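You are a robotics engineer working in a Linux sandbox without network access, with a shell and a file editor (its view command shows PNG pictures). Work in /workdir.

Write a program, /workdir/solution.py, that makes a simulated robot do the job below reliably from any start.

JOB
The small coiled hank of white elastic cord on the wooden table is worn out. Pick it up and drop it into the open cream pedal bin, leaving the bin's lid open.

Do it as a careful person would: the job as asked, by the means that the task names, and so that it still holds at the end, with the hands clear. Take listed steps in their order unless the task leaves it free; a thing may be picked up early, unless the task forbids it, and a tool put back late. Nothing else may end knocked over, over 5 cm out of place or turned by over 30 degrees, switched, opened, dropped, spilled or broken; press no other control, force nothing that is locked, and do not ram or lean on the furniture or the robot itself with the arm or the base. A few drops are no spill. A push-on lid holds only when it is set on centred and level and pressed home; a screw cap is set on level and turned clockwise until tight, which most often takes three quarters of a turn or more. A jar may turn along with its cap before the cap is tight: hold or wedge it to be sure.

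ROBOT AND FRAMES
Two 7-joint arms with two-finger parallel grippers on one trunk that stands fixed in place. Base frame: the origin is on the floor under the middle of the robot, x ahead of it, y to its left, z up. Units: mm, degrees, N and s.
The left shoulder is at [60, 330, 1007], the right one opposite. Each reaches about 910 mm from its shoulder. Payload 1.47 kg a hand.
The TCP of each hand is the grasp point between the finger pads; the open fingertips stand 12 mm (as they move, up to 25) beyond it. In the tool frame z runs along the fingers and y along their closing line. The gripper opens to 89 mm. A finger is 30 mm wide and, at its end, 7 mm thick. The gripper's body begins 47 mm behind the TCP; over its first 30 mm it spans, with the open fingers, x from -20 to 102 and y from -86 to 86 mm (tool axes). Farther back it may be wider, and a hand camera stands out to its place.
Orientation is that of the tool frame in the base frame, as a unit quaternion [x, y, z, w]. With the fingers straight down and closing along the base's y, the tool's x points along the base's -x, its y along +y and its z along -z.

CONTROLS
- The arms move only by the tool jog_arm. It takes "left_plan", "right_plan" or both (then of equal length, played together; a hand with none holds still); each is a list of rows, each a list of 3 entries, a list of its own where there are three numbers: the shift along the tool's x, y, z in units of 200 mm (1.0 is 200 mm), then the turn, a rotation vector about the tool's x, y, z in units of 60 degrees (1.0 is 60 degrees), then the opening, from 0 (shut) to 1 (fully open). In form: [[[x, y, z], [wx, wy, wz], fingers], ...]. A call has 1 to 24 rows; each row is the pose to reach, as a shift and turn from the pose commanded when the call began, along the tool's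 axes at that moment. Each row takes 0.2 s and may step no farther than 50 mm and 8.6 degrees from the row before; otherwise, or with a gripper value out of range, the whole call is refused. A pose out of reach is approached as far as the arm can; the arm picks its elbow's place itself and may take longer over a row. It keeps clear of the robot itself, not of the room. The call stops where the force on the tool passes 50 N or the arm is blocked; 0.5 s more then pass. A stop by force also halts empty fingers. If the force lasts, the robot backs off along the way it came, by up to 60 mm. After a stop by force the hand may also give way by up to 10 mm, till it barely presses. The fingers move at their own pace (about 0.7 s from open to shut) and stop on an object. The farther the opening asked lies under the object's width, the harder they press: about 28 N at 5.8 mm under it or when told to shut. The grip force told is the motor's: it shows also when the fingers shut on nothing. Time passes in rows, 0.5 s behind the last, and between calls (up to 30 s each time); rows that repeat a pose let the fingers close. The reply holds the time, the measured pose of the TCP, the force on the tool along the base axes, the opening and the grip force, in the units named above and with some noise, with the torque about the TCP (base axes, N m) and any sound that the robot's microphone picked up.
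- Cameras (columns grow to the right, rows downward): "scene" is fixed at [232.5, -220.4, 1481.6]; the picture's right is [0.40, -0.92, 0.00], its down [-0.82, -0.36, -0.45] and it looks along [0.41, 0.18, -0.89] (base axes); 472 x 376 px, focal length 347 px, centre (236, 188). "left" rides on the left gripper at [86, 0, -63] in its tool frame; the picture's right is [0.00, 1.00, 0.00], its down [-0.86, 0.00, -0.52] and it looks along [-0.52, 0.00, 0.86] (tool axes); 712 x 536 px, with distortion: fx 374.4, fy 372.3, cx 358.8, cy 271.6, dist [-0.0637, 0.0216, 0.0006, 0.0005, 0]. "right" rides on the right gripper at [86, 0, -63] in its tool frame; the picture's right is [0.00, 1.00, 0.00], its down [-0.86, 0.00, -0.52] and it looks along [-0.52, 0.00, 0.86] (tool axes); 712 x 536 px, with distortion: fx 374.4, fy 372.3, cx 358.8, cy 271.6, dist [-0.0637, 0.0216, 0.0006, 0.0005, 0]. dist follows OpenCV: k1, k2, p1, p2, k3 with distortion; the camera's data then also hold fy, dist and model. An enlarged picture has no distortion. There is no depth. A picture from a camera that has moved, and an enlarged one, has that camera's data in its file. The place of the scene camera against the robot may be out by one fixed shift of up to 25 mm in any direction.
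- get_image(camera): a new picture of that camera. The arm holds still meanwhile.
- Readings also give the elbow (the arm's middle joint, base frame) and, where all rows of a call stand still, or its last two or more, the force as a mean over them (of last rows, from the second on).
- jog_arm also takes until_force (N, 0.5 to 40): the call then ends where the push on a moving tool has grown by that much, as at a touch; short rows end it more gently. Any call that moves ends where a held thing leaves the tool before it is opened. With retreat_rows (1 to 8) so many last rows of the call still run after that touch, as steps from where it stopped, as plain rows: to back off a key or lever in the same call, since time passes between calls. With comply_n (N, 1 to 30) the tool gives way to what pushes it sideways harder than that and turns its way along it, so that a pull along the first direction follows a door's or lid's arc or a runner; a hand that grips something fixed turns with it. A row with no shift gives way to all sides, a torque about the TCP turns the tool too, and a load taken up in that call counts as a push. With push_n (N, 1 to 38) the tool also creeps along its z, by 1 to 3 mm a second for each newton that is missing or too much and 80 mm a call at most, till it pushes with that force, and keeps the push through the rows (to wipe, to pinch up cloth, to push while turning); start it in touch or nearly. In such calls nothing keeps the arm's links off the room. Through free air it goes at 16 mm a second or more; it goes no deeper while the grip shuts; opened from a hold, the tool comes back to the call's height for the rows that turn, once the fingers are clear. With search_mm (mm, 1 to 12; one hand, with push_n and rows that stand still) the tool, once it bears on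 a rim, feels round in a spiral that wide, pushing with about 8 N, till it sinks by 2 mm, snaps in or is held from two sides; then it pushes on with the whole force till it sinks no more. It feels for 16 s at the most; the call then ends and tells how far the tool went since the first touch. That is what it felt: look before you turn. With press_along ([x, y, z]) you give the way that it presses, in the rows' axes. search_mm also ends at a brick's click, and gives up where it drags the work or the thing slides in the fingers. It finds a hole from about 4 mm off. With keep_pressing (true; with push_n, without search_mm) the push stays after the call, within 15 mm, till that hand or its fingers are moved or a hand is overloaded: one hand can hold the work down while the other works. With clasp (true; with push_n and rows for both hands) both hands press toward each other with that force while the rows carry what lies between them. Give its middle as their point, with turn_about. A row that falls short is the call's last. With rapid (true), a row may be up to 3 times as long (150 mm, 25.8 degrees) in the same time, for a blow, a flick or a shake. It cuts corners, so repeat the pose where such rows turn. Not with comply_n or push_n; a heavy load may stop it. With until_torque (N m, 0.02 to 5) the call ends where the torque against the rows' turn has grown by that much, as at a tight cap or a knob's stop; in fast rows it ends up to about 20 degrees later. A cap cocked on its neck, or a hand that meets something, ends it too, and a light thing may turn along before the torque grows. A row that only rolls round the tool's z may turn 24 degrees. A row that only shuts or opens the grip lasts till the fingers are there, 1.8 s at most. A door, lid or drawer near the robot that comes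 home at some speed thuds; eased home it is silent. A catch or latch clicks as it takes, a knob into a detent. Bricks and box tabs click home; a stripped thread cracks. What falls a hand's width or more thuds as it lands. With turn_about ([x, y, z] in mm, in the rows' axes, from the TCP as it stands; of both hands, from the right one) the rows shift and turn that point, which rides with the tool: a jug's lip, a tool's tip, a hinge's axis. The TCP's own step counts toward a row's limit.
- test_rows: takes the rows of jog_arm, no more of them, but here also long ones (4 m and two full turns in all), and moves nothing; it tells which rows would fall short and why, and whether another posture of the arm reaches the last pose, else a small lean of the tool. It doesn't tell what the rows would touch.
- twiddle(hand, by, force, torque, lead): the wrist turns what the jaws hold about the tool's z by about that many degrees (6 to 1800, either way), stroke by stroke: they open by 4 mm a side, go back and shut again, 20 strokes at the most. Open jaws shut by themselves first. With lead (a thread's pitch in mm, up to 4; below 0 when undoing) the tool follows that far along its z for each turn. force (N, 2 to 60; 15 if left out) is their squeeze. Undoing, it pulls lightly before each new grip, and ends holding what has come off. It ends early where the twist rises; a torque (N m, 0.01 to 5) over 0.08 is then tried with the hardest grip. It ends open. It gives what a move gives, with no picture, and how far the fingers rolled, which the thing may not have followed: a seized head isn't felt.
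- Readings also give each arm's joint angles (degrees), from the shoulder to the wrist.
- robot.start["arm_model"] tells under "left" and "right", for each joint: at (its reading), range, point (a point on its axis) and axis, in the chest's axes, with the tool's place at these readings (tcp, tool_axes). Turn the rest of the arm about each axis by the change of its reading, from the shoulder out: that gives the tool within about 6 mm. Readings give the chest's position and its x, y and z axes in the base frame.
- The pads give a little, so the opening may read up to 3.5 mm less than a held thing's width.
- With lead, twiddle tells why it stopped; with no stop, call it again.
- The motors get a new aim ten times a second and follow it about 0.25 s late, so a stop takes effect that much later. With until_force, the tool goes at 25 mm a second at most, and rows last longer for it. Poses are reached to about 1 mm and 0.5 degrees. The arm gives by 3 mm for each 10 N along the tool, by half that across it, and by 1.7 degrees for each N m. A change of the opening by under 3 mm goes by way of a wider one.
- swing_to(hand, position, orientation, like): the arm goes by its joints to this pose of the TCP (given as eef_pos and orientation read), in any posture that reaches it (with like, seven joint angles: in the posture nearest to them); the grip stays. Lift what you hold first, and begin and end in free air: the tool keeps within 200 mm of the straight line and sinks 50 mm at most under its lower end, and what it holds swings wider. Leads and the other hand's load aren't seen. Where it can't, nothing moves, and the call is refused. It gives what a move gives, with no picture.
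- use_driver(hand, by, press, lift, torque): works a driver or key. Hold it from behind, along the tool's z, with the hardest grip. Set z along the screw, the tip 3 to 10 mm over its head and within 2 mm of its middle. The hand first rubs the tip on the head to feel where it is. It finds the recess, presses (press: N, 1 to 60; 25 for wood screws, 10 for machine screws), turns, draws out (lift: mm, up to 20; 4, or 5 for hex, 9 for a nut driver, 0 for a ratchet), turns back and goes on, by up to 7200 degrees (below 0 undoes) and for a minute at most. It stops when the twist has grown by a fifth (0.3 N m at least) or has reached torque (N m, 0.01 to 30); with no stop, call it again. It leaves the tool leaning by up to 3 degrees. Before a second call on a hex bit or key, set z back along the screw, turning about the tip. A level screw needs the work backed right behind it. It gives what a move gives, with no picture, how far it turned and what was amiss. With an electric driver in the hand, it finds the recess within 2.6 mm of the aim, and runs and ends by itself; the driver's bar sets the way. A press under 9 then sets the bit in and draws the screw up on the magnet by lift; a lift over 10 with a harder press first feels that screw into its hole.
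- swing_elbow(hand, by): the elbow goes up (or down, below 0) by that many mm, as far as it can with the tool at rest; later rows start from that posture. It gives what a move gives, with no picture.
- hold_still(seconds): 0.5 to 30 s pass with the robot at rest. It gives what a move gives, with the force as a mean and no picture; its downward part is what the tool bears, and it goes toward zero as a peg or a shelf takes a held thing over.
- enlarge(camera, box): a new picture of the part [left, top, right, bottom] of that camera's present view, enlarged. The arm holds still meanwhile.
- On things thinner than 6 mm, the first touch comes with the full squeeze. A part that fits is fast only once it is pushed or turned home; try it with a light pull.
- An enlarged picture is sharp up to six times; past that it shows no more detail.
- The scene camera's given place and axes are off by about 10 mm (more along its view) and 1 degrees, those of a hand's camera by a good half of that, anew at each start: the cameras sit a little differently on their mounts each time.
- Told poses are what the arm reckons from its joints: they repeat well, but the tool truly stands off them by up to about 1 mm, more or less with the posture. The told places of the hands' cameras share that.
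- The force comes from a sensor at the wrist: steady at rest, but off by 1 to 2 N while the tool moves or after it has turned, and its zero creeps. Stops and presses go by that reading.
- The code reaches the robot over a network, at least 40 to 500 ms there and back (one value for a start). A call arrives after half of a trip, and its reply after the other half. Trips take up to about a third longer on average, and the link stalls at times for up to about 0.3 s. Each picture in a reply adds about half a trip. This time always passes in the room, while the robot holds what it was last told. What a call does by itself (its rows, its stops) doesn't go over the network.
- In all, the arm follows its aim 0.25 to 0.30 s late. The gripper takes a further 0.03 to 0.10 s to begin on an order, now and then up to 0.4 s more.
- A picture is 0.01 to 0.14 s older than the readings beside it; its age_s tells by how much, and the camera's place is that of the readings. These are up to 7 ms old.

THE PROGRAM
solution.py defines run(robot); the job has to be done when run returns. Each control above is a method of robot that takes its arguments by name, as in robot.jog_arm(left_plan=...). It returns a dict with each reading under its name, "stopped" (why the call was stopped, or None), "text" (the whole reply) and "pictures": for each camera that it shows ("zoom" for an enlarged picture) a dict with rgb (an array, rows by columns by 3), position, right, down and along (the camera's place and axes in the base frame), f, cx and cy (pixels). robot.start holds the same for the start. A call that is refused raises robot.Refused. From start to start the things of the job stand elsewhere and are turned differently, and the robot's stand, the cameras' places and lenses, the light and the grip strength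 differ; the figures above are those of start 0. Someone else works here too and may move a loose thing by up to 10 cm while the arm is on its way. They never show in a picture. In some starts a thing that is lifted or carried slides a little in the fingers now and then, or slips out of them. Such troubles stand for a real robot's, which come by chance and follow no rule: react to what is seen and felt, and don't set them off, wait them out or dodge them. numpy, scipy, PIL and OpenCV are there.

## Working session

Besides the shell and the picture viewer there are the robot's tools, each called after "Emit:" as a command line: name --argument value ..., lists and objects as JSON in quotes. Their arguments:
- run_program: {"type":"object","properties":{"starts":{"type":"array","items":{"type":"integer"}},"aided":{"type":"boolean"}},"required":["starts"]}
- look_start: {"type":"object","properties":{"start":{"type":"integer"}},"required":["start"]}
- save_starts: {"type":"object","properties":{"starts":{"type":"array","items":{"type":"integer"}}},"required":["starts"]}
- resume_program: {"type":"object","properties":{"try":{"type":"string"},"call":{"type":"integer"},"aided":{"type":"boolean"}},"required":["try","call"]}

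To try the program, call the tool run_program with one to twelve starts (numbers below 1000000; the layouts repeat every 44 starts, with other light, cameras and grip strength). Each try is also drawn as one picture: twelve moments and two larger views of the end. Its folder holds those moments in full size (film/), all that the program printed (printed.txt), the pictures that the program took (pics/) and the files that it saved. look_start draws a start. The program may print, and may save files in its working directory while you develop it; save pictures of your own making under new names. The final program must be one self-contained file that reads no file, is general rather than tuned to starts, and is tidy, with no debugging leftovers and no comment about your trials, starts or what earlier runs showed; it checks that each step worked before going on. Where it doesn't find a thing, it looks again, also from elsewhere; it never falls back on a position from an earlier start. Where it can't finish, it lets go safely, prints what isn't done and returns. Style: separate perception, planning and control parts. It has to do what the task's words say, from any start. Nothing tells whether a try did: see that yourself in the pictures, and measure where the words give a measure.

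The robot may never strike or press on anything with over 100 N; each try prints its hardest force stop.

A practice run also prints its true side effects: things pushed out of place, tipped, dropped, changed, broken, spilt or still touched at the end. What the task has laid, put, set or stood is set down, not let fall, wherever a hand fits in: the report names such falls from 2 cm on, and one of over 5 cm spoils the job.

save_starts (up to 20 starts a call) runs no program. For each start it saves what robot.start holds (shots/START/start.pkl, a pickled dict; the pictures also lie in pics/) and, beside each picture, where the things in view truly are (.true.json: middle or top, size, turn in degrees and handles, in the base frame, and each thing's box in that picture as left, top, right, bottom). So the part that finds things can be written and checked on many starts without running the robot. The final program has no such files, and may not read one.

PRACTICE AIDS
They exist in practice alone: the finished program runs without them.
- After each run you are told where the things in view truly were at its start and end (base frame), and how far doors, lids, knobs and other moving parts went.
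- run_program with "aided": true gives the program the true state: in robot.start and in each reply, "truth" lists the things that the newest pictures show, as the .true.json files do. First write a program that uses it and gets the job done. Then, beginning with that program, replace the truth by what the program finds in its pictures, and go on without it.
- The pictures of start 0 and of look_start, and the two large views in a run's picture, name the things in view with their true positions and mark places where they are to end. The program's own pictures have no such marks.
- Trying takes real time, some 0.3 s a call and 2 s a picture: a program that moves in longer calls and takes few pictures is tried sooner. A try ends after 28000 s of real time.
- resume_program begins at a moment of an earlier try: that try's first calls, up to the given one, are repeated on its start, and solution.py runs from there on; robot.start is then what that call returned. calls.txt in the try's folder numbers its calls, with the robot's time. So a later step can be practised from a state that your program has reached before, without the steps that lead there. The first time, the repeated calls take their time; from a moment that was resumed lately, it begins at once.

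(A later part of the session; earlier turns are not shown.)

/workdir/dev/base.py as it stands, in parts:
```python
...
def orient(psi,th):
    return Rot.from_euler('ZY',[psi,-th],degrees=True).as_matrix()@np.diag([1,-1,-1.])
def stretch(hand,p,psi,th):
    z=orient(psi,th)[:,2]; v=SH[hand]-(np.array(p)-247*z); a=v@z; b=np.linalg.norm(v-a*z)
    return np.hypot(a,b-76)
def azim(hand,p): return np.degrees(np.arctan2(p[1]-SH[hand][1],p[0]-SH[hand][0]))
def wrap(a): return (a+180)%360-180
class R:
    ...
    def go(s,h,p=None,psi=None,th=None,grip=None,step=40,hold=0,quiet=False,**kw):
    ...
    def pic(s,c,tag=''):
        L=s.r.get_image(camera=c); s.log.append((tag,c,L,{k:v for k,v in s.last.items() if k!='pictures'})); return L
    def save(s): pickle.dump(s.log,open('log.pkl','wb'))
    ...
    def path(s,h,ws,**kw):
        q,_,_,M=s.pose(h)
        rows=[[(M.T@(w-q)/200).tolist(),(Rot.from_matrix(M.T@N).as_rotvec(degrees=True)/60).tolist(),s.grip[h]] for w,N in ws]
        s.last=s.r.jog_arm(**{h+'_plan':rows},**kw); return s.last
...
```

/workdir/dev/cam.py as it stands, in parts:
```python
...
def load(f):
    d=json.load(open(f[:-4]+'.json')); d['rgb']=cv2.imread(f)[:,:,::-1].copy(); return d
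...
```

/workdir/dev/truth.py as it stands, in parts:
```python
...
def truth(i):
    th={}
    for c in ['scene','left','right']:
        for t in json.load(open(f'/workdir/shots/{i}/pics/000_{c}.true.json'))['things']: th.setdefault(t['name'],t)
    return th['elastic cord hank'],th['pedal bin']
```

```bash
cd /workdir; cat dev/e11.py; echo ------; cat dev/e13.py; echo -----; cat dev/cam.py; echo ----; cat dev/truth.py; echo ----; cat mont.py; echo; cat kin.py
```

```text
def fwd(psi): return np.array([np.cos(np.radians(psi)),np.sin(np.radians(psi)),0])
def gp(H,psi,th):
    t=np.tan(np.radians(max(th,1e-3))); c=(min(30,3.5/t)-3.5*t)/2
    return np.array([H[0],H[1],750])-fwd(psi)*c-orient(psi,th)@[-15,0,25]
def swing(r,h,p,psi,th):
    az=azim(h,p); sg=1 if h=='left' else -1
    r.last=r.r.swing_to(hand=h,position=[float(v) for v in p],orientation=Rot.from_matrix(orient(psi,th)).as_quat().tolist(),like=[-sg*az,15,0,105,0,55,sg*wrap(psi-az)])
    L=r.last; r.extra(); print('swing',L['time_s'],h,p,L[h+'_eef_pos'],L[h+'_joint angles'],L[h+'_elbow'])
def tr(L,n):
    for t in L.get('truth',[]):
        if t['name']==n: return t
def run(robot):
    r=R(robot); r.extra=lambda:None
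    hk=r.truth['elastic cord hank']; H=np.array(hk['centre']); B=np.array(r.truth['pedal bin']['centre'])
    def gt(h):
        az=azim(h,H); return next((t for t in range(0,61,5) if stretch(h,gp(H,az,t),az,t)<636),None)
    def rel(h):
        az=azim(h,B)
        for z in range(790,900,10):
            for t in range(0,71,5):
                p=np.array([B[0],B[1],z])-orient(az,t)@[0,0,22]
                if stretch(h,p,az,t)<636 and (t==0 or z>=790): return p,az,t
    opts=[(gt(h)+0.5*rel(h)[2],h) for h in SH if gt(h) is not None and rel(h)]
    h=min(opts)[1]; o='left' if h=='right' else 'right'; sg=1 if o=='left' else -1
    swing(r,o,np.array([330,sg*600,1100.]),sg*45,0)
    az=azim(h,H); P=np.array([H[0],H[1],1000])-fwd(az)*41
    while stretch(h,P,az,31)>600: P-=fwd(az)*10
    swing(r,h,P,az,31)
    hk=tr(r.pic(h,'hover'),hk['name']) or hk; H=np.array(hk['centre'])
    r.pic('scene','hover')
    for k in range(3):
        th=gt(h); psi=azim(h,H)
        if th==0 and not (B[0]==340):
            psi+=(hk['yaw']+152-psi+90)%180-90
        if B[0]==340: th=30
        G=gp(H,psi,th); z=orient(psi,th)[:,2]
        r.go(h,G-z*60,psi,th,grip=0.62)
        hk=tr(r.pic(h,'pre'),hk['name']) or hk; H2=np.array(hk['centre'])
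        if np.linalg.norm(H2-H)>3: H=H2; print('moved'); continue
        r.go(h,G+[0,0,12],psi,th)
        r.go(h,G-[0,0,8],psi,th,until_force=3,step=3)
        p=r.pose(h)[0]; print('touch dz',p-G)
        hk=tr(r.pic(h,'touch'),hk['name']) or hk; H2=np.array(hk['centre'])
        if np.linalg.norm(H2-H)>5: H=H2; print('moved'); r.go(h,G-z*60); continue
        r.go(h,p+[0,0,2*np.cos(np.radians(th))],psi,th)
        r.go(h,grip=0,hold=3)
        (tr(r.pic(h,'shut'),hk['name']))
        r.go(h,G-z*30+[0,0,50],psi,th,step=20)
        (tr(r.pic(h,'lift'),hk['name']))
        if r.last[h+'_finger_gap']>3: break
        r.go(h,grip=.62,hold=3); hk=tr(r.pic(h,'again'),hk['name']) or hk; H=np.array(hk['centre'])
    p,az,t=rel(h)
    r.go(h,[p[0],p[1],max(p[2],850)],az,t)
    (tr(r.pic(h,'overbin'),hk['name']))
    r.go(h,p,az,t); r.pic(h,'rel'); r.pic('scene','rel')
    r.go(h,grip=.62,hold=3); r.pic(h,'dropped')
    r.go(h,[p[0],p[1],850],az,t)
    r.go(h,np.array([B[0],B[1],850])-fwd(az)*41,az,max(t,31)); r.pic(h,'check')
    r.save(); print('hand',h,'release',p,t)
------
def fwd(psi): return np.array([np.cos(np.radians(psi)),np.sin(np.radians(psi)),0])
def gp(H,psi,th):
    t=np.tan(np.radians(max(th,1e-3))); c=(min(30,3.5/t)-3.5*t)/2
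    return np.array([H[0],H[1],750])-fwd(psi)*c-orient(psi,th)@[-15,0,25]
def swing(r,h,p,psi,th):
    az=azim(h,p); sg=1 if h=='left' else -1
    r.last=r.r.swing_to(hand=h,position=[float(v) for v in p],orientation=Rot.from_matrix(orient(psi,th)).as_quat().tolist(),like=[-sg*az,15,0,105,0,55,sg*wrap(psi-az)])
    L=r.last; r.extra(); print('swing',L['time_s'],h,p,L[h+'_eef_pos'],L[h+'_joint angles'],L[h+'_elbow'])
def tr(L,n):
    for t in L.get('truth',[]):
        if t['name']==n: return t

def look(r,h):
    for c in (h,'scene','right'):
        t=tr(r.pic(c),'elastic cord hank')
        if t: return t
def bead(L,h):
    im=L['pictures'][h]['rgb'][260:440,260:460].astype(float)
    w=np.clip((im[...,0]-1.6*im[...,1]),0,None)*(im[...,2]>im[...,1]*1.1)
    if w.sum()<50: return None
    ys,xs=np.mgrid[:180,:200]; return np.array([(w*xs).sum(),(w*ys).sum()])/w.sum()

def cycle(r,h,rel,squeeze,roll,pitch,home):
    hk=look(r,h)
    if hk is None: return False
    for k in range(3):
        H=np.array(hk['centre'])
        if H[2]<700 or H[2]>756 or H[0]>home[0]+150 or H[1]<home[1]-180: print('astray',H); return False
        az=azim(h,H); psi=az+(hk['yaw']+rel*(1 if hk['tilt']<90 else -1)+90-az+90)%180-90
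        G=gp(H,psi,0)
        r.go(h,G+[0,0,16],psi,0,grip=.62)
        r.go(h,G-[0,0,8],psi,0,until_force=3,step=3)
        hk=look(r,h)
        if np.linalg.norm(np.array(hk['centre'])-H)<4: break
        r.go(h,G+[0,0,40])
    p=r.pose(h)[0]+[0,0,2]
    r.go(h,p,psi,0)
    L=r.go(h,grip=.25,hold=4); g=L[h+'_finger_gap']
    if squeeze>6: L=r.go(h,grip=0,hold=2)
    else: r.go(h,grip=.36,hold=2); L=r.go(h,grip=(g-squeeze)/88.9,hold=3)
    g0=L[h+'_finger_gap']; gf=L[h+'_grip_force']; b0=bead(r.pic(h,'shut'),h); out=''
    def held(): return r.last[h+'_grip_force']>.5 and r.last[h+'_finger_gap']>max(3,r.grip[h]*88.9+.4) and not r.last['stopped']
    C=np.array([home[0],home[1],p[2]+65]); az=azim(h,C)
    N=orient(az,pitch)@Rot.from_euler('x',roll,degrees=True).as_matrix()
    r.to(h,C,orient(az,0))
    if held() and (roll or pitch): r.to(h,C,N)
    n=-1; T=0
    if held():
        n=0; b0=bead(r.pic(h,'mv'),h)
        for k in range(4):
            t0=r.last['time_s']
            r.path(h,[(C+[0,50*np.sin(j*np.pi/6),25-25*np.cos(j*np.pi/6)],N) for j in range(1,25)])
            T+=r.last['time_s']-t0; b=bead(r.pic(h,'mv'),h)
            out+=f" | {r.last[h+'_finger_gap']} {None if b is None or b0 is None else b-b0}"
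            if not held(): break
            n+=1
    print('RES rel',rel,'sq',squeeze,'roll',roll,'pitch',pitch,'flip',hk['tilt']>90,'gap',g0,gf,'OK' if n==4 else 'LOST' if n>=0 else 'early',round(T),out)
    r.to(h,C,orient(az,0))
    r.go(h,[home[0],home[1],p[2]+(1 if held() else 20)],az,0,step=20)
    r.go(h,grip=.62,hold=3); r.go(h,r.pose(h)[0]+[0,0,50])
    return True
VERB=False
def run(robot):
    r=R(robot); r.extra=lambda:None; h='left'
    H=np.array(r.truth['elastic cord hank']['centre'])
    swing(r,'right',np.array([330,-600,1100.]),-45,0)
    swing(r,h,np.array([H[0]-30,H[1],900]),azim(h,H),15)
    home={452:(440,400),597:(540,470),737:(660,420)}[int(H[0])]
    for c in CASES:
        if not cycle(r,h,*c,home): break
    r.save()
-----
import numpy as np, cv2, json
def load(f):
    d=json.load(open(f[:-4]+'.json')); d['rgb']=cv2.imread(f)[:,:,::-1].copy(); return d
def KD(c): return np.array([[c['f'],0,c['cx']],[0,c.get('fy',c['f']),c['cy']],[0,0,1.]]),np.array(c.get('dist',[0]*5),float)
def ray(c,u,v):
    K,D=KD(c); x,y=cv2.undistortPoints(np.array([[[u,v]]],float),K,D)[0,0]
    d=x*np.array(c['right'])+y*np.array(c['down'])+np.array(c['along']); return np.array(c['position']),d/np.linalg.norm(d)
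def tri(rs):
    A=sum(np.eye(3)-np.outer(d,d) for o,d in rs); b=sum((np.eye(3)-np.outer(d,d))@o for o,d in rs); return np.linalg.solve(A,b)
def onz(c,u,v,z):
    o,d=ray(c,u,v); return o+d*(z-o[2])/d[2]
----
import json
def truth(i):
    th={}
    for c in ['scene','left','right']:
        for t in json.load(open(f'/workdir/shots/{i}/pics/000_{c}.true.json'))['things']: th.setdefault(t['name'],t)
    return th['elastic cord hank'],th['pedal bin']
----
import pickle,json,sys,cv2,numpy as np
def tile(i,c):
    s=pickle.load(open(f'shots/{i}/start.pkl','rb'))
    im=np.ascontiguousarray(s['pictures'][c]['rgb'][:,:,::-1])
    for t in json.load(open(f'shots/{i}/pics/000_{c}.true.json'))['things']:
        if 'box' in t and t['name'].startswith('elastic'):
            b=t['box']; cv2.rectangle(im,(b[0]-8,b[1]-8),(b[2]+8,b[3]+8),(255,0,255),1)
    cv2.putText(im,f'{i} {im.shape[1]}x{im.shape[0]}',(5,20),0,0.6,(0,255,0),2)
    return im
def mont(ts,n,w,h):
    ts=[cv2.resize(t,(w,h)) if t.shape[:2]!=(h,w) else t for t in ts]
    while len(ts)%n: ts.append(np.zeros_like(ts[0]))
    return np.vstack([np.hstack(ts[k:k+n]) for k in range(0,len(ts),n)])
if __name__=='__main__':
    for k in range(0,30,12):
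        cv2.imwrite(f'view/scene{k}.png',mont([tile(i,'scene') for i in range(k,min(30,k+12))],4,472,376))

import numpy as np, pickle
from scipy.spatial.transform import Rotation as Rot
class Arm:
    def __init__(s,start,hand):
        m=start['arm_model'][hand]
        A=np.array(start['chest axes']).T; o=np.array(start['chest position'])
        s.at=np.array(m['at']); s.rng=np.array(m['range'])
        s.pt=np.array(m['point'])@A.T+o; s.ax=np.array(m['axis'])@A.T; s.ax/=np.linalg.norm(s.ax,axis=1)[:,None]
        s.tcp=A@np.array(m['tcp'])+o; s.R=Rot.from_matrix(A@np.array(m['tool_axes']).T).as_matrix()
    def fk(s,q):
        R=np.eye(3);t=np.zeros(3);P=[];X=[]
        for i in range(7):
            P.append(R@s.pt[i]+t);X.append(R@s.ax[i])
            r=Rot.from_rotvec(s.ax[i]*np.radians(q[i]-s.at[i])).as_matrix()
            t=R@(s.pt[i]-r@s.pt[i])+t;R=R@r
        return R@s.tcp+t,R@s.R,np.array(P),np.array(X)
if __name__=='__main__':
    np.set_printoptions(precision=2,suppress=True)
    for i in (0,1,5):
      st=pickle.load(open(f'shots/{i}/start.pkl','rb'))
      for h in ('left','right'):
        a=Arm(st,h); p,R,P,X=a.fk(np.zeros(7)); print(h,p,'\n',R,'\n',np.hstack([P,X]))
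        if i>0: break
    for i in range(30):
        st=pickle.load(open(f'shots/{i}/start.pkl','rb')); print(i,st['left_joint angles'],st['right_joint angles'],st['left_orientation'],st['right_orientation'])
```

View /workdir/start0/pics/000_scene.png

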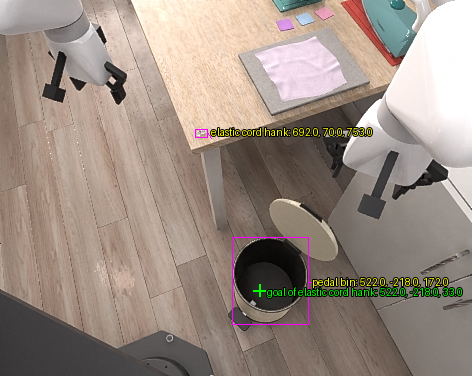

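View /workdir/view/scene0.png

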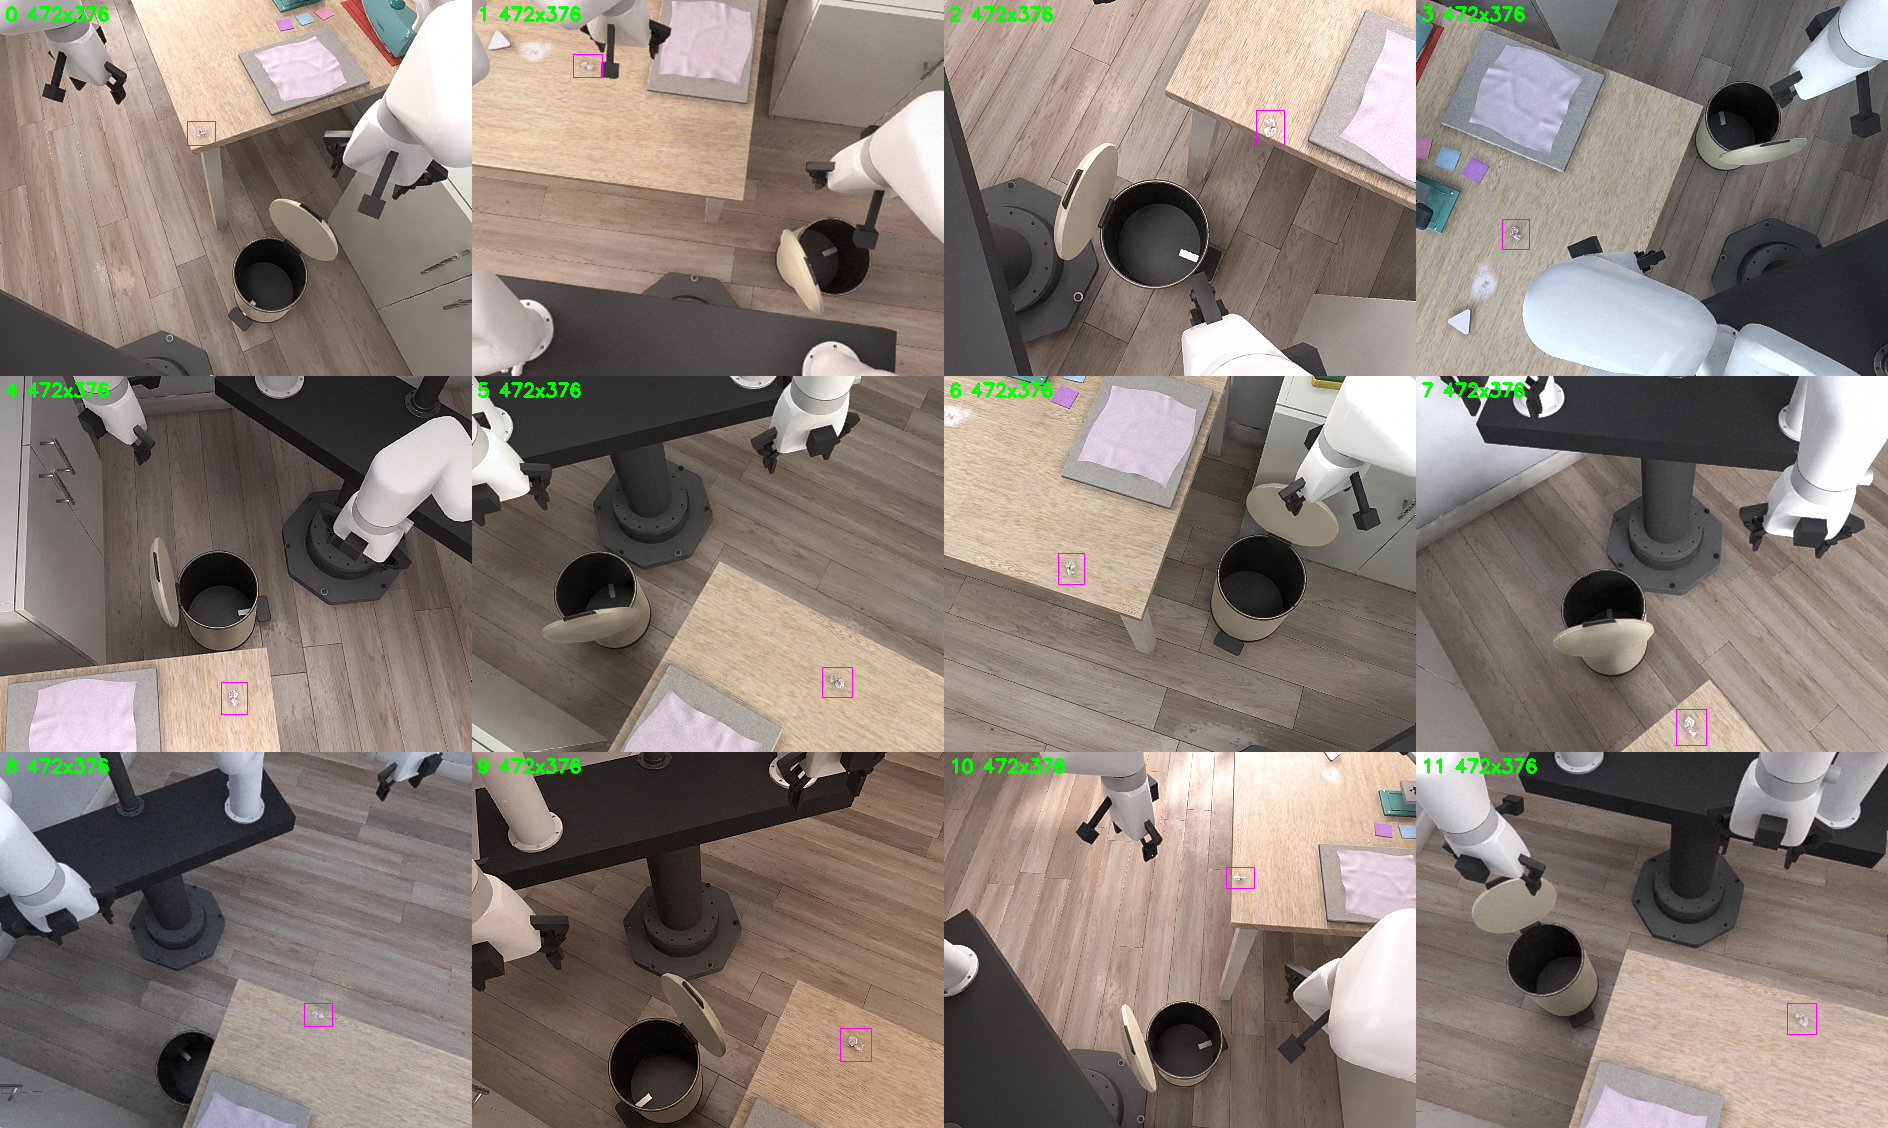

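View /workdir/view/scene12.png

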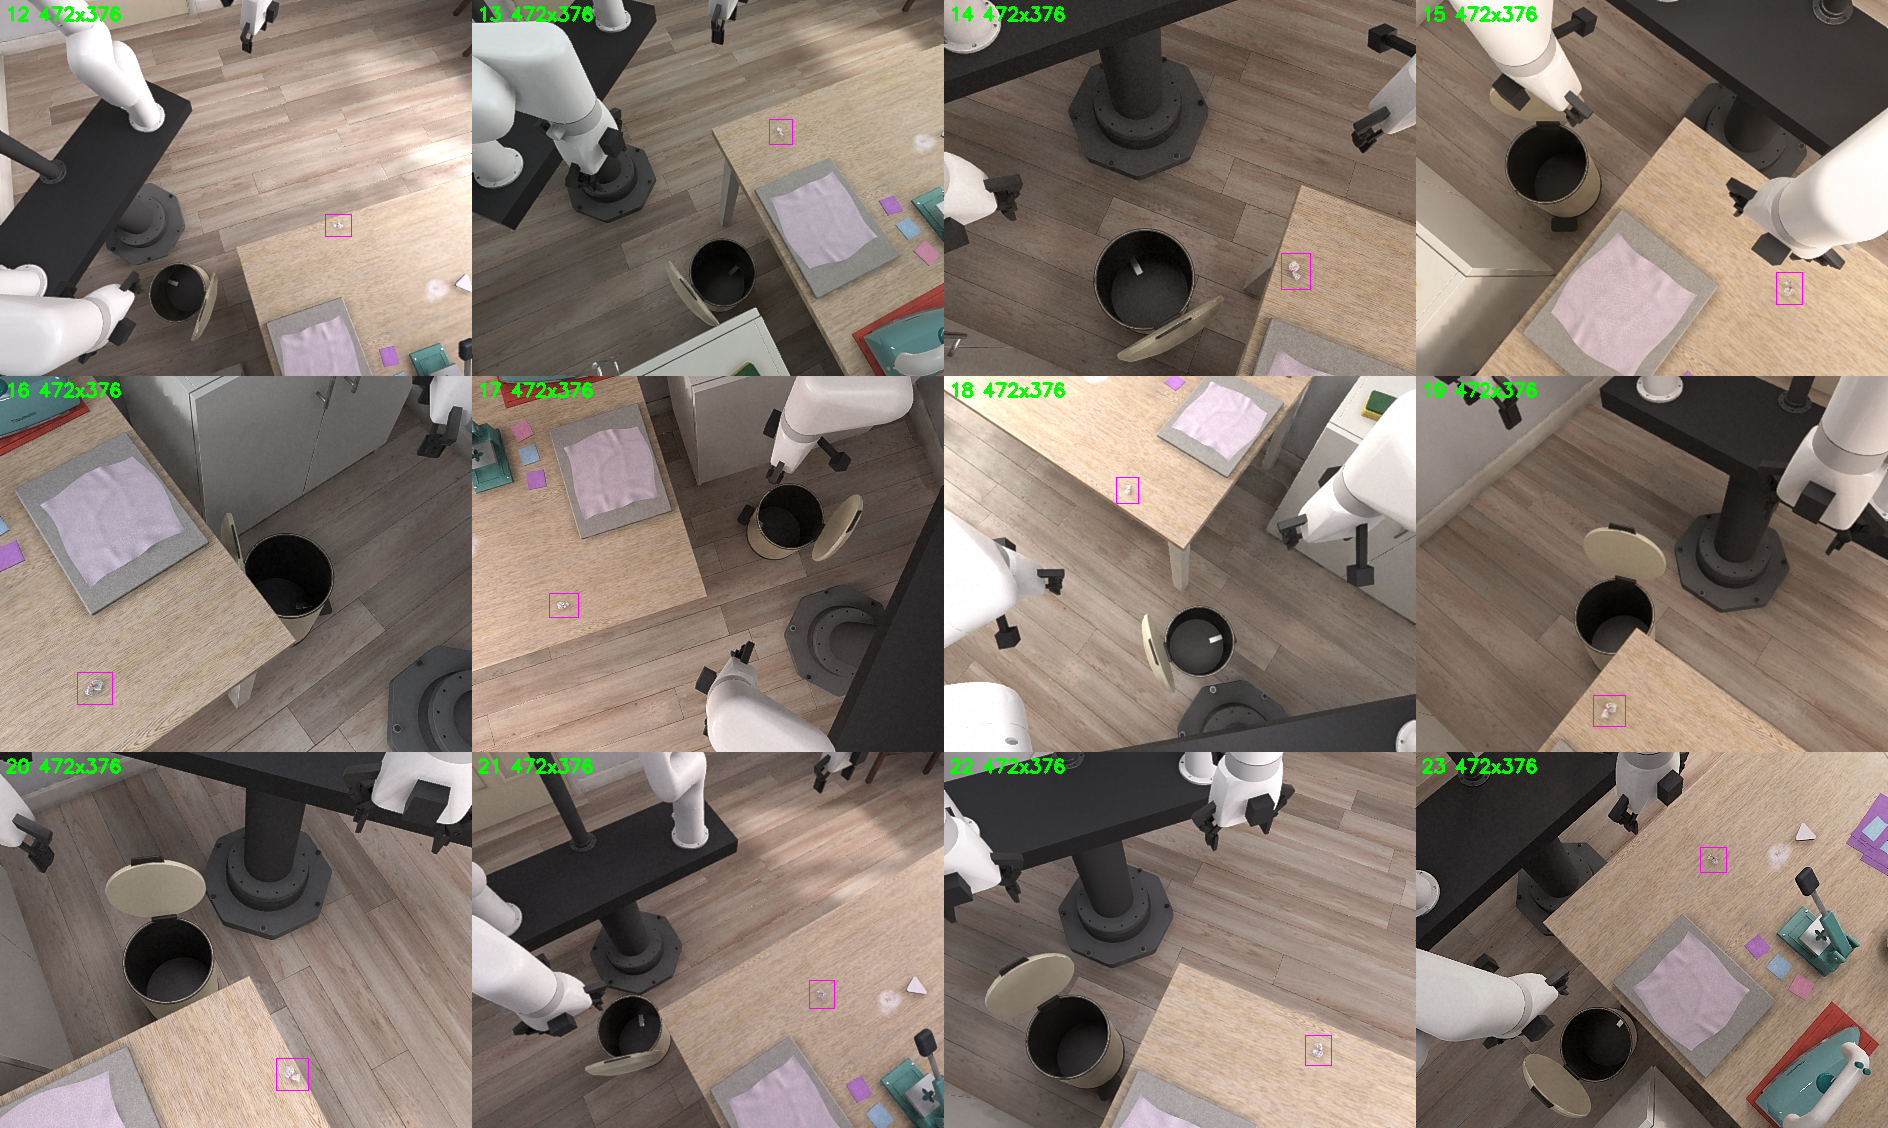

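```bash
cd /workdir; python -c "
import sys; sys.path.insert(0,'dev')
from truth import truth
import pickle, numpy as np
for i in range(30):
    h,b=truth(i); s=pickle.load(open(f'shots/{i}/start.pkl','rb'))
    print(i,h['centre'],h['yaw'],h.get('tilt'),'| bin',b['centre'][:2],b['yaw'],'|',s['left_eef_pos'],s['right_eef_pos'], s['pictures']['scene']['rgb'].shape, s['pictures']['left']['rgb'].shape, np.round(s['pictures']['scene']['position']))
print(h,b); print({k:(v if k!='rgb' else 0) for k,v in s['pictures']['left'].items()}); print(s.keys())
"
```

```text
0 [692.0, 70.0, 753.0] -63.0 0 | bin [522.0, -218.0] -109.0 | [598.9, 238.3, 939.2] [564.1, -313.6, 1008.1] (376, 472, 3) (536, 712, 3) [ 232. -220. 1482.]
1 [675.0, 309.0, 753.0] -128.0 0 | bin [340.0, -431.0] 28.0 | [620.8, 164.9, 970.2] [394.1, -243.0, 1042.5] (376, 472, 3) (536, 712, 3) [ 223.  -22. 1687.]
2 [627.0, -39.0, 753.0] -151.0 0 | bin [407.0, -91.0] 49.0 | [444.8, 130.4, 1034.0] [431.1, -298.0, 1042.9] (376, 472, 3) (536, 712, 3) [ 402. -206. 1503.]
3 [464.0, 632.0, 753.0] -26.0 0 | bin [581.0, -58.0] 77.0 | [317.0, 439.6, 1032.3] [460.1, 49.6, 1035.4] (376, 472, 3) (536, 712, 3) [ 333.  377. 1630.]
4 [760.0, 83.0, 753.0] -160.0 0 | bin [508.0, -185.0] -131.0 | [450.1, 108.2, 978.8] [554.1, -339.1, 1019.4] (376, 472, 3) (536, 712, 3) [ 876.  172. 1817.]
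5 [825.0, 250.0, 753.0] 1.0 0 | bin [373.0, -226.0] -91.0 | [468.7, 255.5, 980.1] [449.8, -207.6, 1008.2] (376, 472, 3) (536, 712, 3) [ 848.  -14. 1595.]
6 [718.0, 149.0, 753.0] -60.0 0 | bin [619.0, -290.0] -144.0 | [472.3, 640.4, 985.1] [578.9, -272.5, 944.9] (376, 472, 3) (536, 712, 3) [ 327.  109. 1687.]
7 [790.0, 117.0, 753.0] 177.0 0 | bin [438.0, -137.0] -73.0 | [529.9, 230.0, 934.4] [404.2, -224.7, 1037.0] (376, 472, 3) (536, 712, 3) [ 901.   53. 1504.]
8 [735.0, 210.0, 753.0] -162.0 0 | bin [682.0, -163.0] -65.0 | [343.7, 612.7, 960.6] [425.5, -181.9, 1040.5] (376, 472, 3) (536, 712, 3) [ 801.  -18. 1610.]
9 [748.0, 154.0, 753.0] 166.0 0 | bin [569.0, -218.0] 22.0 | [430.1, 170.4, 1039.7] [566.0, -312.5, 1009.4] (376, 472, 3) (536, 712, 3) [ 868. -130. 1501.]
10 [745.0, 79.0, 753.0] 104.0 0 | bin [423.0, -79.0] 70.0 | [527.9, 199.7, 950.5] [527.0, -275.2, 945.5] (376, 472, 3) (536, 712, 3) [ 267. -243. 1514.]
11 [600.0, 325.0, 753.0] 13.0 0 | bin [514.0, -362.0] 134.0 | [439.3, 144.5, 1030.9] [545.6, -250.1, 943.2] (376, 472, 3) (536, 712, 3) [ 833.  110. 1561.]
12 [821.0, 285.0, 753.0] -13.0 0 | bin [416.0, -187.0] -79.0 | [330.4, 625.5, 973.4] [429.4, -173.4, 1005.8] (376, 472, 3) (536, 712, 3) [ 612.   11. 1623.]
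13 [759.0, 61.0, 753.0] 98.0 0 | bin [729.0, -303.0] 151.0 | [537.2, 160.6, 961.6] [458.3, -306.2, 967.8] (376, 472, 3) (536, 712, 3) [ 733. -476. 1464.]
14 [728.0, 27.0, 753.0] 136.0 0 | bin [581.0, -199.0] -85.0 | [614.9, 185.8, 936.4] [520.2, -375.3, 938.6] (376, 472, 3) (536, 712, 3) [ 759. -211. 1520.]
15 [452.0, 266.0, 753.0] 1.0 0 | bin [531.0, -401.0] 128.0 | [442.2, 136.0, 1012.4] [481.8, -230.5, 1009.2] (376, 472, 3) (536, 712, 3) [ 580.   44. 1637.]
16 [909.0, 168.0, 753.0] -164.0 0 | bin [606.0, -255.0] -69.0 | [420.2, 194.1, 1021.4] [468.9, -255.6, 975.5] (376, 472, 3) (536, 712, 3) [ 677.  260. 1537.]
17 [906.0, 287.0, 753.0] -4.0 0 | bin [465.0, -297.0] 87.0 | [496.9, 231.9, 957.4] [590.7, -211.6, 946.7] (376, 472, 3) (536, 712, 3) [ 620.  130. 1654.]
18 [791.0, 227.0, 753.0] 121.0 0 | bin [397.0, 86.0] 10.0 | [494.5, 407.6, 967.1] [486.3, -99.7, 1039.9] (376, 472, 3) (536, 712, 3) [ 330.  149. 1566.]
19 [798.0, 105.0, 753.0] 140.0 0 | bin [560.0, -130.0] 112.0 | [455.2, 209.5, 1008.1] [559.8, -309.8, 1024.7] (376, 472, 3) (536, 712, 3) [ 828.  213. 1467.]
20 [735.0, 221.0, 753.0] -144.0 0 | bin [501.0, -143.0] 117.0 | [445.1, 245.6, 1025.9] [605.6, -228.4, 985.9] (376, 472, 3) (536, 712, 3) [ 851.  132. 1494.]
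21 [737.0, 348.0, 753.0] -48.0 0 | bin [433.0, -171.0] -109.0 | [309.6, 643.7, 1001.5] [530.1, -193.3, 954.7] (376, 472, 3) (536, 712, 3) [ 790.  -13. 1602.]
22 [832.0, 256.0, 753.0] -76.0 0 | bin [518.0, -262.0] 105.0 | [470.2, 215.6, 1001.5] [466.5, -209.6, 1025.9] (376, 472, 3) (536, 712, 3) [ 879.  -42. 1576.]
23 [536.0, 265.0, 753.0] -23.0 0 | bin [630.0, -326.0] -176.0 | [441.0, 140.9, 1014.6] [548.9, -246.1, 946.9] (376, 472, 3) (536, 712, 3) [ 710. -107. 1592.]
24 [722.0, 100.0, 753.0] 99.0 0 | bin [485.0, -338.0] -56.0 | [498.7, 602.1, 973.8] [433.6, -325.0, 1025.3] (376, 472, 3) (536, 712, 3) [ 801. -107. 1647.]
25 [825.0, 91.0, 753.0] -92.0 0 | bin [445.0, 97.0] 38.0 | [461.8, 267.9, 964.4] [451.9, -99.1, 1008.6] (376, 472, 3) (536, 712, 3) [ 770.  144. 1521.]
26 [597.0, 297.0, 753.0] -68.0 0 | bin [562.0, -303.0] -84.0 | [438.2, 151.2, 1034.3] [630.6, -214.2, 942.8] (376, 472, 3) (536, 712, 3) [ 449. -246. 1580.]
27 [764.0, 58.0, 753.0] -168.0 0 | bin [552.0, -112.0] 20.0 | [422.7, 187.9, 1042.6] [521.7, -261.0, 962.1] (376, 472, 3) (536, 712, 3) [ 737.  -55. 1507.]
28 [783.0, 125.0, 753.0] -36.0 0 | bin [381.0, 67.0] 56.0 | [471.0, 251.9, 970.5] [474.5, -131.5, 964.0] (376, 472, 3) (536, 712, 3) [ 511.    6. 1563.]
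29 [747.0, 6.0, 753.0] -54.0 0 | bin [414.0, -225.0] -3.0 | [503.8, 83.4, 1000.6] [475.2, -339.9, 1022.5] (376, 472, 3) (536, 712, 3) [ 730. -111. 1536.]
{'name': 'elastic cord hank', 'centre': [747.0, 6.0, 753.0], 'size': [30.0, 24.0, 7.0], 'yaw': -54.0, 'tilt': 0, 'foot_top_z': [750.0, 757.0], 'box': [312, 323, 325, 342]} {'name': 'pedal bin', 'centre': [414.0, -225.0, 172.0], 'size': [250.0, 250.0, 345.0], 'yaw': -3.0, 'tilt': 0, 'foot_top_z': [0.0, 345.0], 'box': [152, 134, 255, 252]}
{'position': array([ 416.7,   83.6, 1063.7]), 'right': array([1.9e-03, 1.0e+00, 2.0e-04]), 'down': array([ 0.8562, -0.0017,  0.5166]), 'along': array([ 5.166e-01, -8.000e-04, -8.562e-01]), 'f': 374.4, 'cx': 358.8, 'cy': 271.6, 'fy': 372.3, 'dist': array([-0.0637,  0.0216,  0.0006,  0.0005,  0.    ]), 'model': 'radial', 'age_s': 0.115, 'rgb': 0}
dict_keys(['stopped', 'text', 'time_s', 'left_eef_pos', 'left_orientation', 'left_force', 'left_torque', 'left_finger_gap', 'left_grip_force', 'left_joint angles', 'left_elbow', 'right_eef_pos', 'right_orientation', 'right_force', 'right_torque', 'right_finger_gap', 'right_grip_force', 'right_joint angles', 'right_elbow', 'chest position', 'chest axes', 'pictures', 'arm_model'])
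```

```bash
cd /workdir; ls runs/020_start6 runs/020_start6/pics runs/018_start15 runs/003_start0/pics runs/004_start0/pics runs/005_start1/pics| head -120; python - <<'E'
import pickle,numpy as np
for r in ['020_start6','007_start2']:
    L=pickle.load(open(f'runs/{r}/log.pkl','rb'))
    for tag,c,rep,last in L:
        print(r,tag,c,list(rep['pictures']),[ (t['centre'],t['yaw'],t['tilt']) for t in rep.get('truth',[]) if t['name'].startswith('el')], last['left_eef_pos'],last['right_eef_pos'])
E
```

```text
runs/003_start0/pics:
000_left.json
000_left.png
000_right.json
000_right.png
000_scene.json
000_scene.png
002_left.json
002_left.png

runs/004_start0/pics:
000_left.json
000_left.png
000_right.json
000_right.png
000_scene.json
000_scene.png
003_left.json
003_left.png
007_left.json
007_left.png
008_scene.json
008_scene.png
014_left.json
014_left.png
020_left.json
020_left.png
026_left.json
026_left.png
032_left.json
032_left.png
038_left.json
038_left.png
044_left.json
044_left.png
050_left.json
050_left.png
056_left.json
056_left.png

runs/005_start1/pics:
000_left.json
000_left.png
000_right.json
000_right.png
000_scene.json
000_scene.png
005_right.json
005_right.png
007_right.json
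007_right.png
010_right.json
010_right.png
015_left.json
015_left.png
018_left.json
018_left.png
020_left.json
020_left.png
024_left.json
024_left.png
027_left.json
027_left.png

runs/018_start15:
calls.txt
film
film.png
log.pkl
pics
printed.txt
solution.py

runs/020_start6:
calls.txt
film
film.png
log.pkl
pics
printed.txt
solution.py

runs/020_start6/pics:
000_left.json
000_left.png
000_right.json
000_right.png
000_scene.json
000_scene.png
004_left.json
004_left.png
005_scene.json
005_scene.png
007_left.json
007_left.png
011_left.json
011_left.png
015_left.json
015_left.png
017_left.json
017_left.png
020_left.json
020_left.png
022_left.json
022_left.png
023_scene.json
023_scene.png
025_left.json
025_left.png
029_left.json
029_left.png
020_start6 hover left ['left'] [([718.0, 149.0, 753.0], -60.0, 0)] [678.6, 159.6, 1000.1] [330.0, -599.8, 1099.7]
020_start6 hover scene ['scene'] [([718.0, 149.0, 753.0], -60.0, 0)] [678.6, 159.6, 1000.1] [330.0, -599.8, 1099.7]
020_start6 pre left ['left'] [([718.0, 149.0, 753.0], -60.0, 0)] [718.1, 149.5, 834.5] [330.1, -599.7, 1099.7]
020_start6 touch left ['left'] [([718.0, 149.0, 753.0], -60.0, 0)] [717.9, 149.6, 771.9] [330.1, -599.7, 1099.7]
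020_start6 shut left ['left'] [([718.0, 148.0, 755.0], -72.0, 7)] [718.0, 149.8, 775.1] [330.1, -599.7, 1099.7]
020_start6 lift left ['left'] [([718.0, 147.0, 834.0], -72.0, 7)] [717.7, 148.6, 853.5] [330.1, -599.7, 1099.7]
020_start6 overbin left ['left'] [([619.0, -290.0, 833.0], -30.0, 29)] [611.0, -282.0, 849.8] [329.9, -599.8, 1099.7]
020_start6 rel left ['left'] [([619.0, -290.0, 791.0], -30.0, 29)] [611.4, -281.6, 808.1] [330.1, -599.7, 1099.7]
020_start6 rel scene ['scene'] [([619.0, -290.0, 791.0], -30.0, 29)] [611.4, -281.6, 808.1] [330.1, -599.7, 1099.7]
020_start6 dropped left ['left'] [([616.0, -273.0, 27.0], -82.0, 0)] [611.3, -281.6, 808.2] [330.1, -599.7, 1099.7]
020_start6 check left ['left'] [([616.0, -273.0, 27.0], -82.0, 0)] [592.2, -259.6, 850.3] [330.2, -599.7, 1099.7]
007_start2 hover right ['right'] [([627.0, -39.0, 753.0], -151.0, 0)] [329.9, 600.2, 1100.0] [590.7, -57.6, 1000.1]
007_start2 hover scene ['scene'] [([627.0, -39.0, 753.0], -151.0, 0)] [329.9, 600.2, 1100.0] [590.7, -57.6, 1000.1]
007_start2 pre right ['right'] [([627.0, -39.0, 753.0], -151.0, 0)] [330.0, 600.2, 1100.0] [626.1, -38.4, 835.5]
007_start2 touch right ['right'] [([598.0, 29.0, 753.0], -139.0, 0)] [329.9, 600.2, 1100.0] [627.1, -38.9, 772.2]
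007_start2 pre right ['right'] [([598.0, 29.0, 753.0], -139.0, 0)] [329.9, 600.2, 1100.0] [598.5, 29.3, 835.9]
007_start2 touch right ['right'] [([598.0, 29.0, 753.0], -139.0, 0)] [329.8, 600.3, 1100.0] [598.1, 29.5, 772.1]
007_start2 shut right ['right'] [([598.0, 29.0, 754.0], -141.0, 3)] [329.8, 600.3, 1100.0] [598.0, 29.4, 775.3]
007_start2 lift right ['right'] [([597.0, 28.0, 834.0], -141.0, 2)] [329.9, 600.3, 1100.0] [597.0, 28.5, 854.5]
007_start2 overbin right ['right'] [([407.0, -92.0, 830.0], -148.0, 3)] [329.9, 600.3, 1100.0] [406.8, -91.0, 850.7]
007_start2 rel right ['right'] [([408.0, -91.0, 629.0], -148.0, 2)] [329.8, 600.3, 1100.0] [408.7, -90.1, 649.9]
007_start2 rel right ['right'] [([407.0, -91.0, 379.0], -148.0, 2)] [329.8, 600.3, 1100.1] [406.6, -91.0, 400.3]
007_start2 rel scene ['scene'] [([406.0, -92.0, 379.0], -148.0, 2)] [329.8, 600.3, 1100.1] [406.6, -91.0, 400.3]
007_start2 dropped right ['right'] [([388.0, -72.0, 26.0], -128.0, 167)] [329.8, 600.3, 1100.0] [406.2, -91.3, 400.0]
```

View /workdir/view/hanks.png

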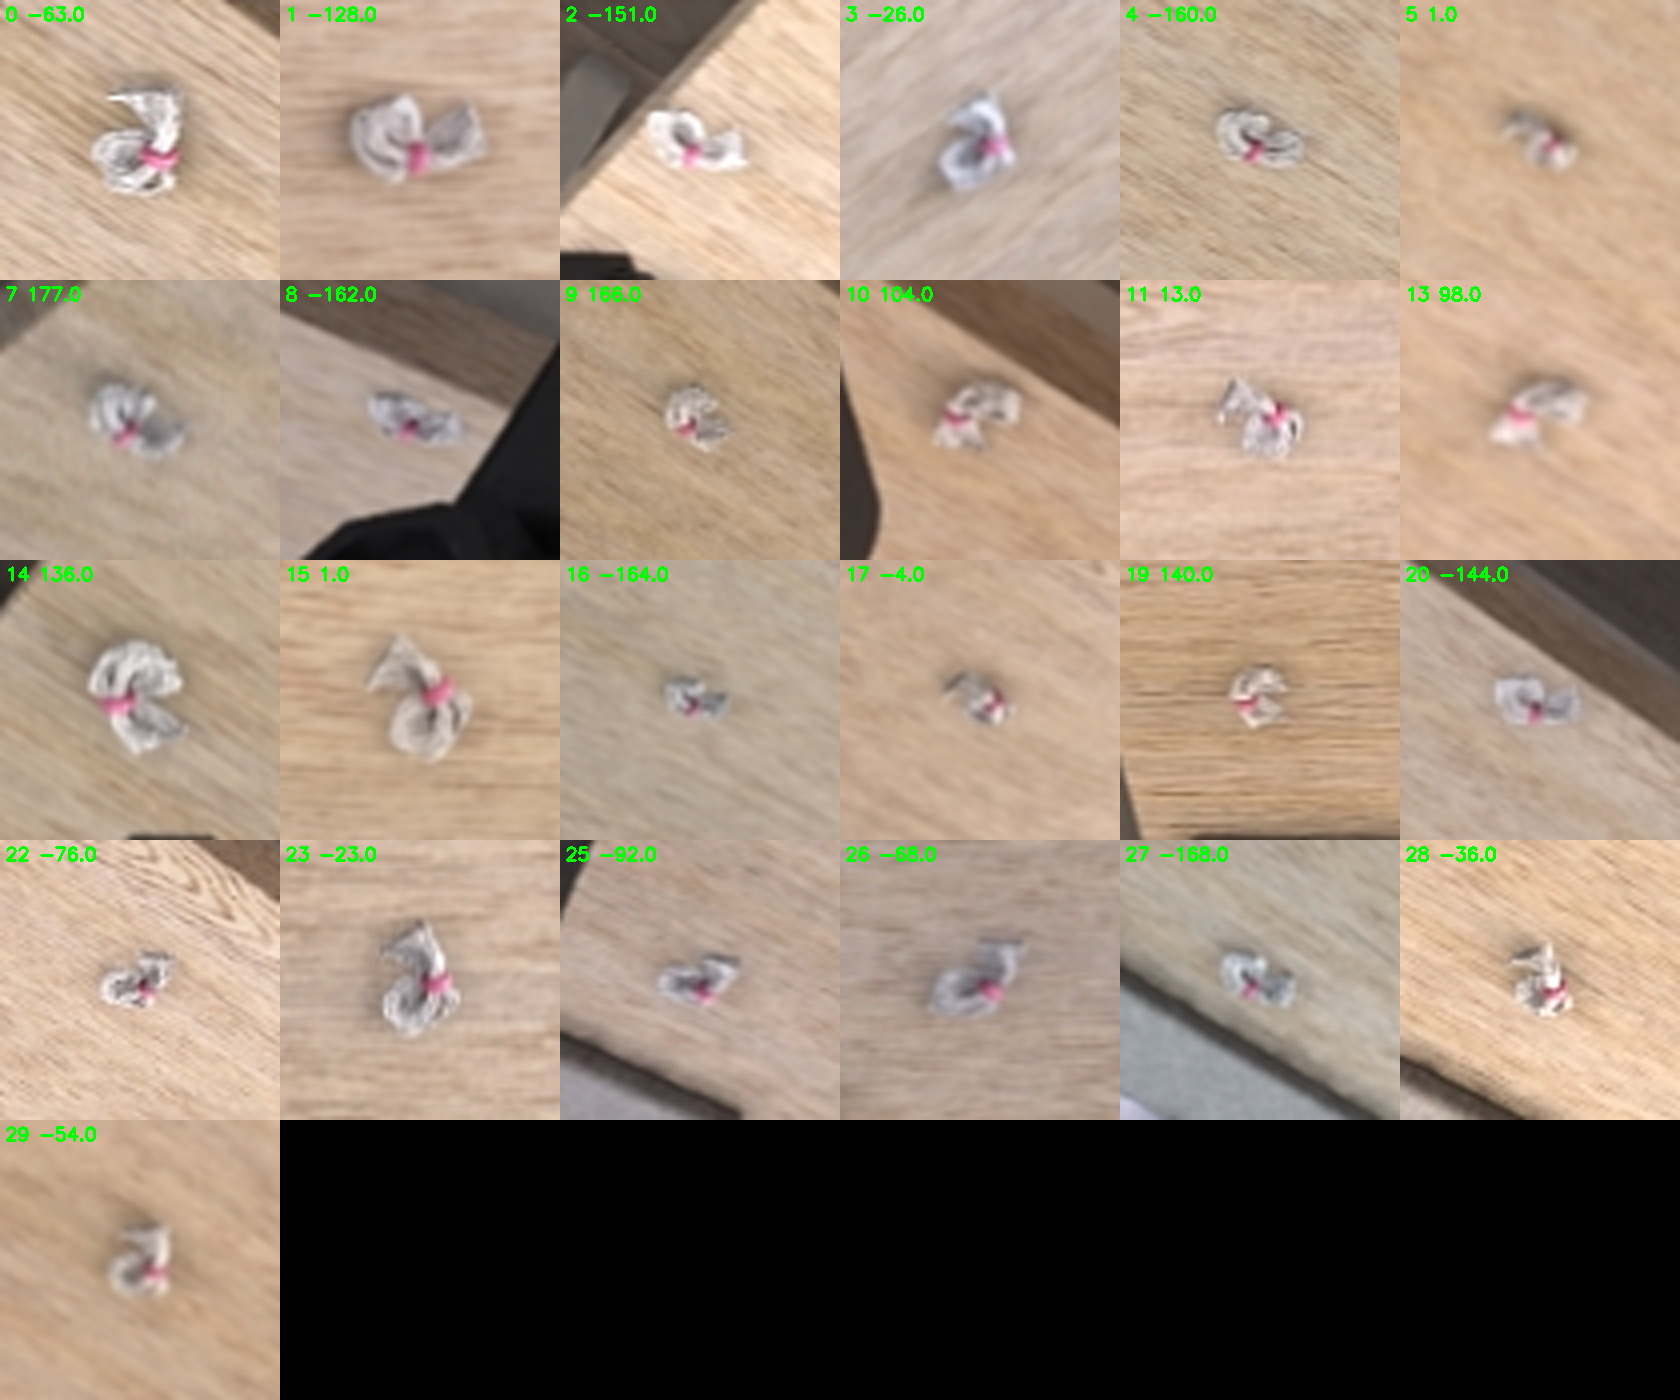

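```bash
cd /workdir
cat > dev/e14.py <<'E'
def fwd(psi): return np.array([np.cos(np.radians(psi)),np.sin(np.radians(psi)),0])
def gp(H,psi,th):
    t=np.tan(np.radians(max(th,1e-3))); c=(min(30,3.5/t)-3.5*t)/2
    return np.array([H[0],H[1],750])-fwd(psi)*c-orient(psi,th)@[-15,0,25]
def swing(r,h,p,psi,th):
    az=azim(h,p); sg=1 if h=='left' else -1
    r.last=r.r.swing_to(hand=h,position=[float(v) for v in p],orientation=Rot.from_matrix(orient(psi,th)).as_quat().tolist(),like=[-sg*az,15,0,105,0,55,sg*wrap(psi-az)])
    if r.last['stopped']: print('swing stopped',r.last['stopped'])
def tr(L,n):
    for t in L.get('truth',[]):
        if t['name']==n: return t
def zoom(r,c,pic,P,mm,tag):
    d=P-pic['position']; z=d@pic['along']; u=pic['cx']+pic['f']*(d@pic['right'])/z; v=pic['cy']+pic['f']*(d@pic['down'])/z
    h,w=pic['rgb'].shape[:2]; a=w/12; b=h/12
    u=np.clip(u,a,w-a); v=np.clip(v,b,h-b)
    L=r.r.enlarge(camera=c,box=[int(u-a),int(v-b),int(u+a),int(v+b)]); r.log.append((tag,'zoom',L,{k:v for k,v in r.last.items() if k!='pictures'}))
def pair(r,h,T,z,tag):
    az=azim(h,T); P=np.array([T[0],T[1],z])-fwd(az)*60
    while stretch(h,P,az,31)>600: P-=fwd(az)*10
    swing(r,h,P-fwd(az+90)*30,az,31); r.pic(h,tag+'A')
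    r.go(h,P+fwd(az+90)*30,az,31); return r.pic(h,tag+'B')
VERB=False
def run(robot):
    r=R(robot); r.extra=lambda:None
    hk=r.truth['elastic cord hank']; H=np.array(hk['centre']); B=np.array(r.truth['pedal bin']['centre'])
    park=lambda h: swing(r,h,np.array([330,(1 if h=='left' else -1)*600,1100.]),45 if h=='left' else -45,0)
    park('left'); park('right')
    L=r.pic('scene','parked'); hk=tr(L,hk['name']) or hk; H=np.array(hk['centre'])
    zoom(r,'scene',L['pictures']['scene'],H,0,'szoom')
    pair(r,'right',B,1000,'bin'); park('right')
    h='left'; L=pair(r,h,H,1100,'hank'); hk=tr(L,hk['name']) or hk; H=np.array(hk['centre'])
    zoom(r,h,L['pictures'][h],H,0,'hzoom')
    psi=azim(h,H); th=next((t for t in range(0,61,5) if stretch(h,gp(H,psi,t),psi,t)<636),60)
    if B[0] in (340,581) and H[1]>300: psi-=40; th=0
    G=gp(H,psi,th)
    r.go(h,G+[0,0,200],psi,th+10,grip=.62)
    r.go(h,G+[0,0,45],psi,th); hk=tr(r.pic(h,'pre'),hk['name']) or hk
    if np.linalg.norm(np.array(hk['centre'])-H)<3:
        r.go(h,G+[0,0,12]); r.go(h,G-[0,0,8],psi,th,until_force=3,step=3); r.pic(h,'touch')
        r.go(h,G+[0,0,45])
    r.save()
E
cat dev/base.py dev/e14.py > solution.py
```

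```text
(no output)
```

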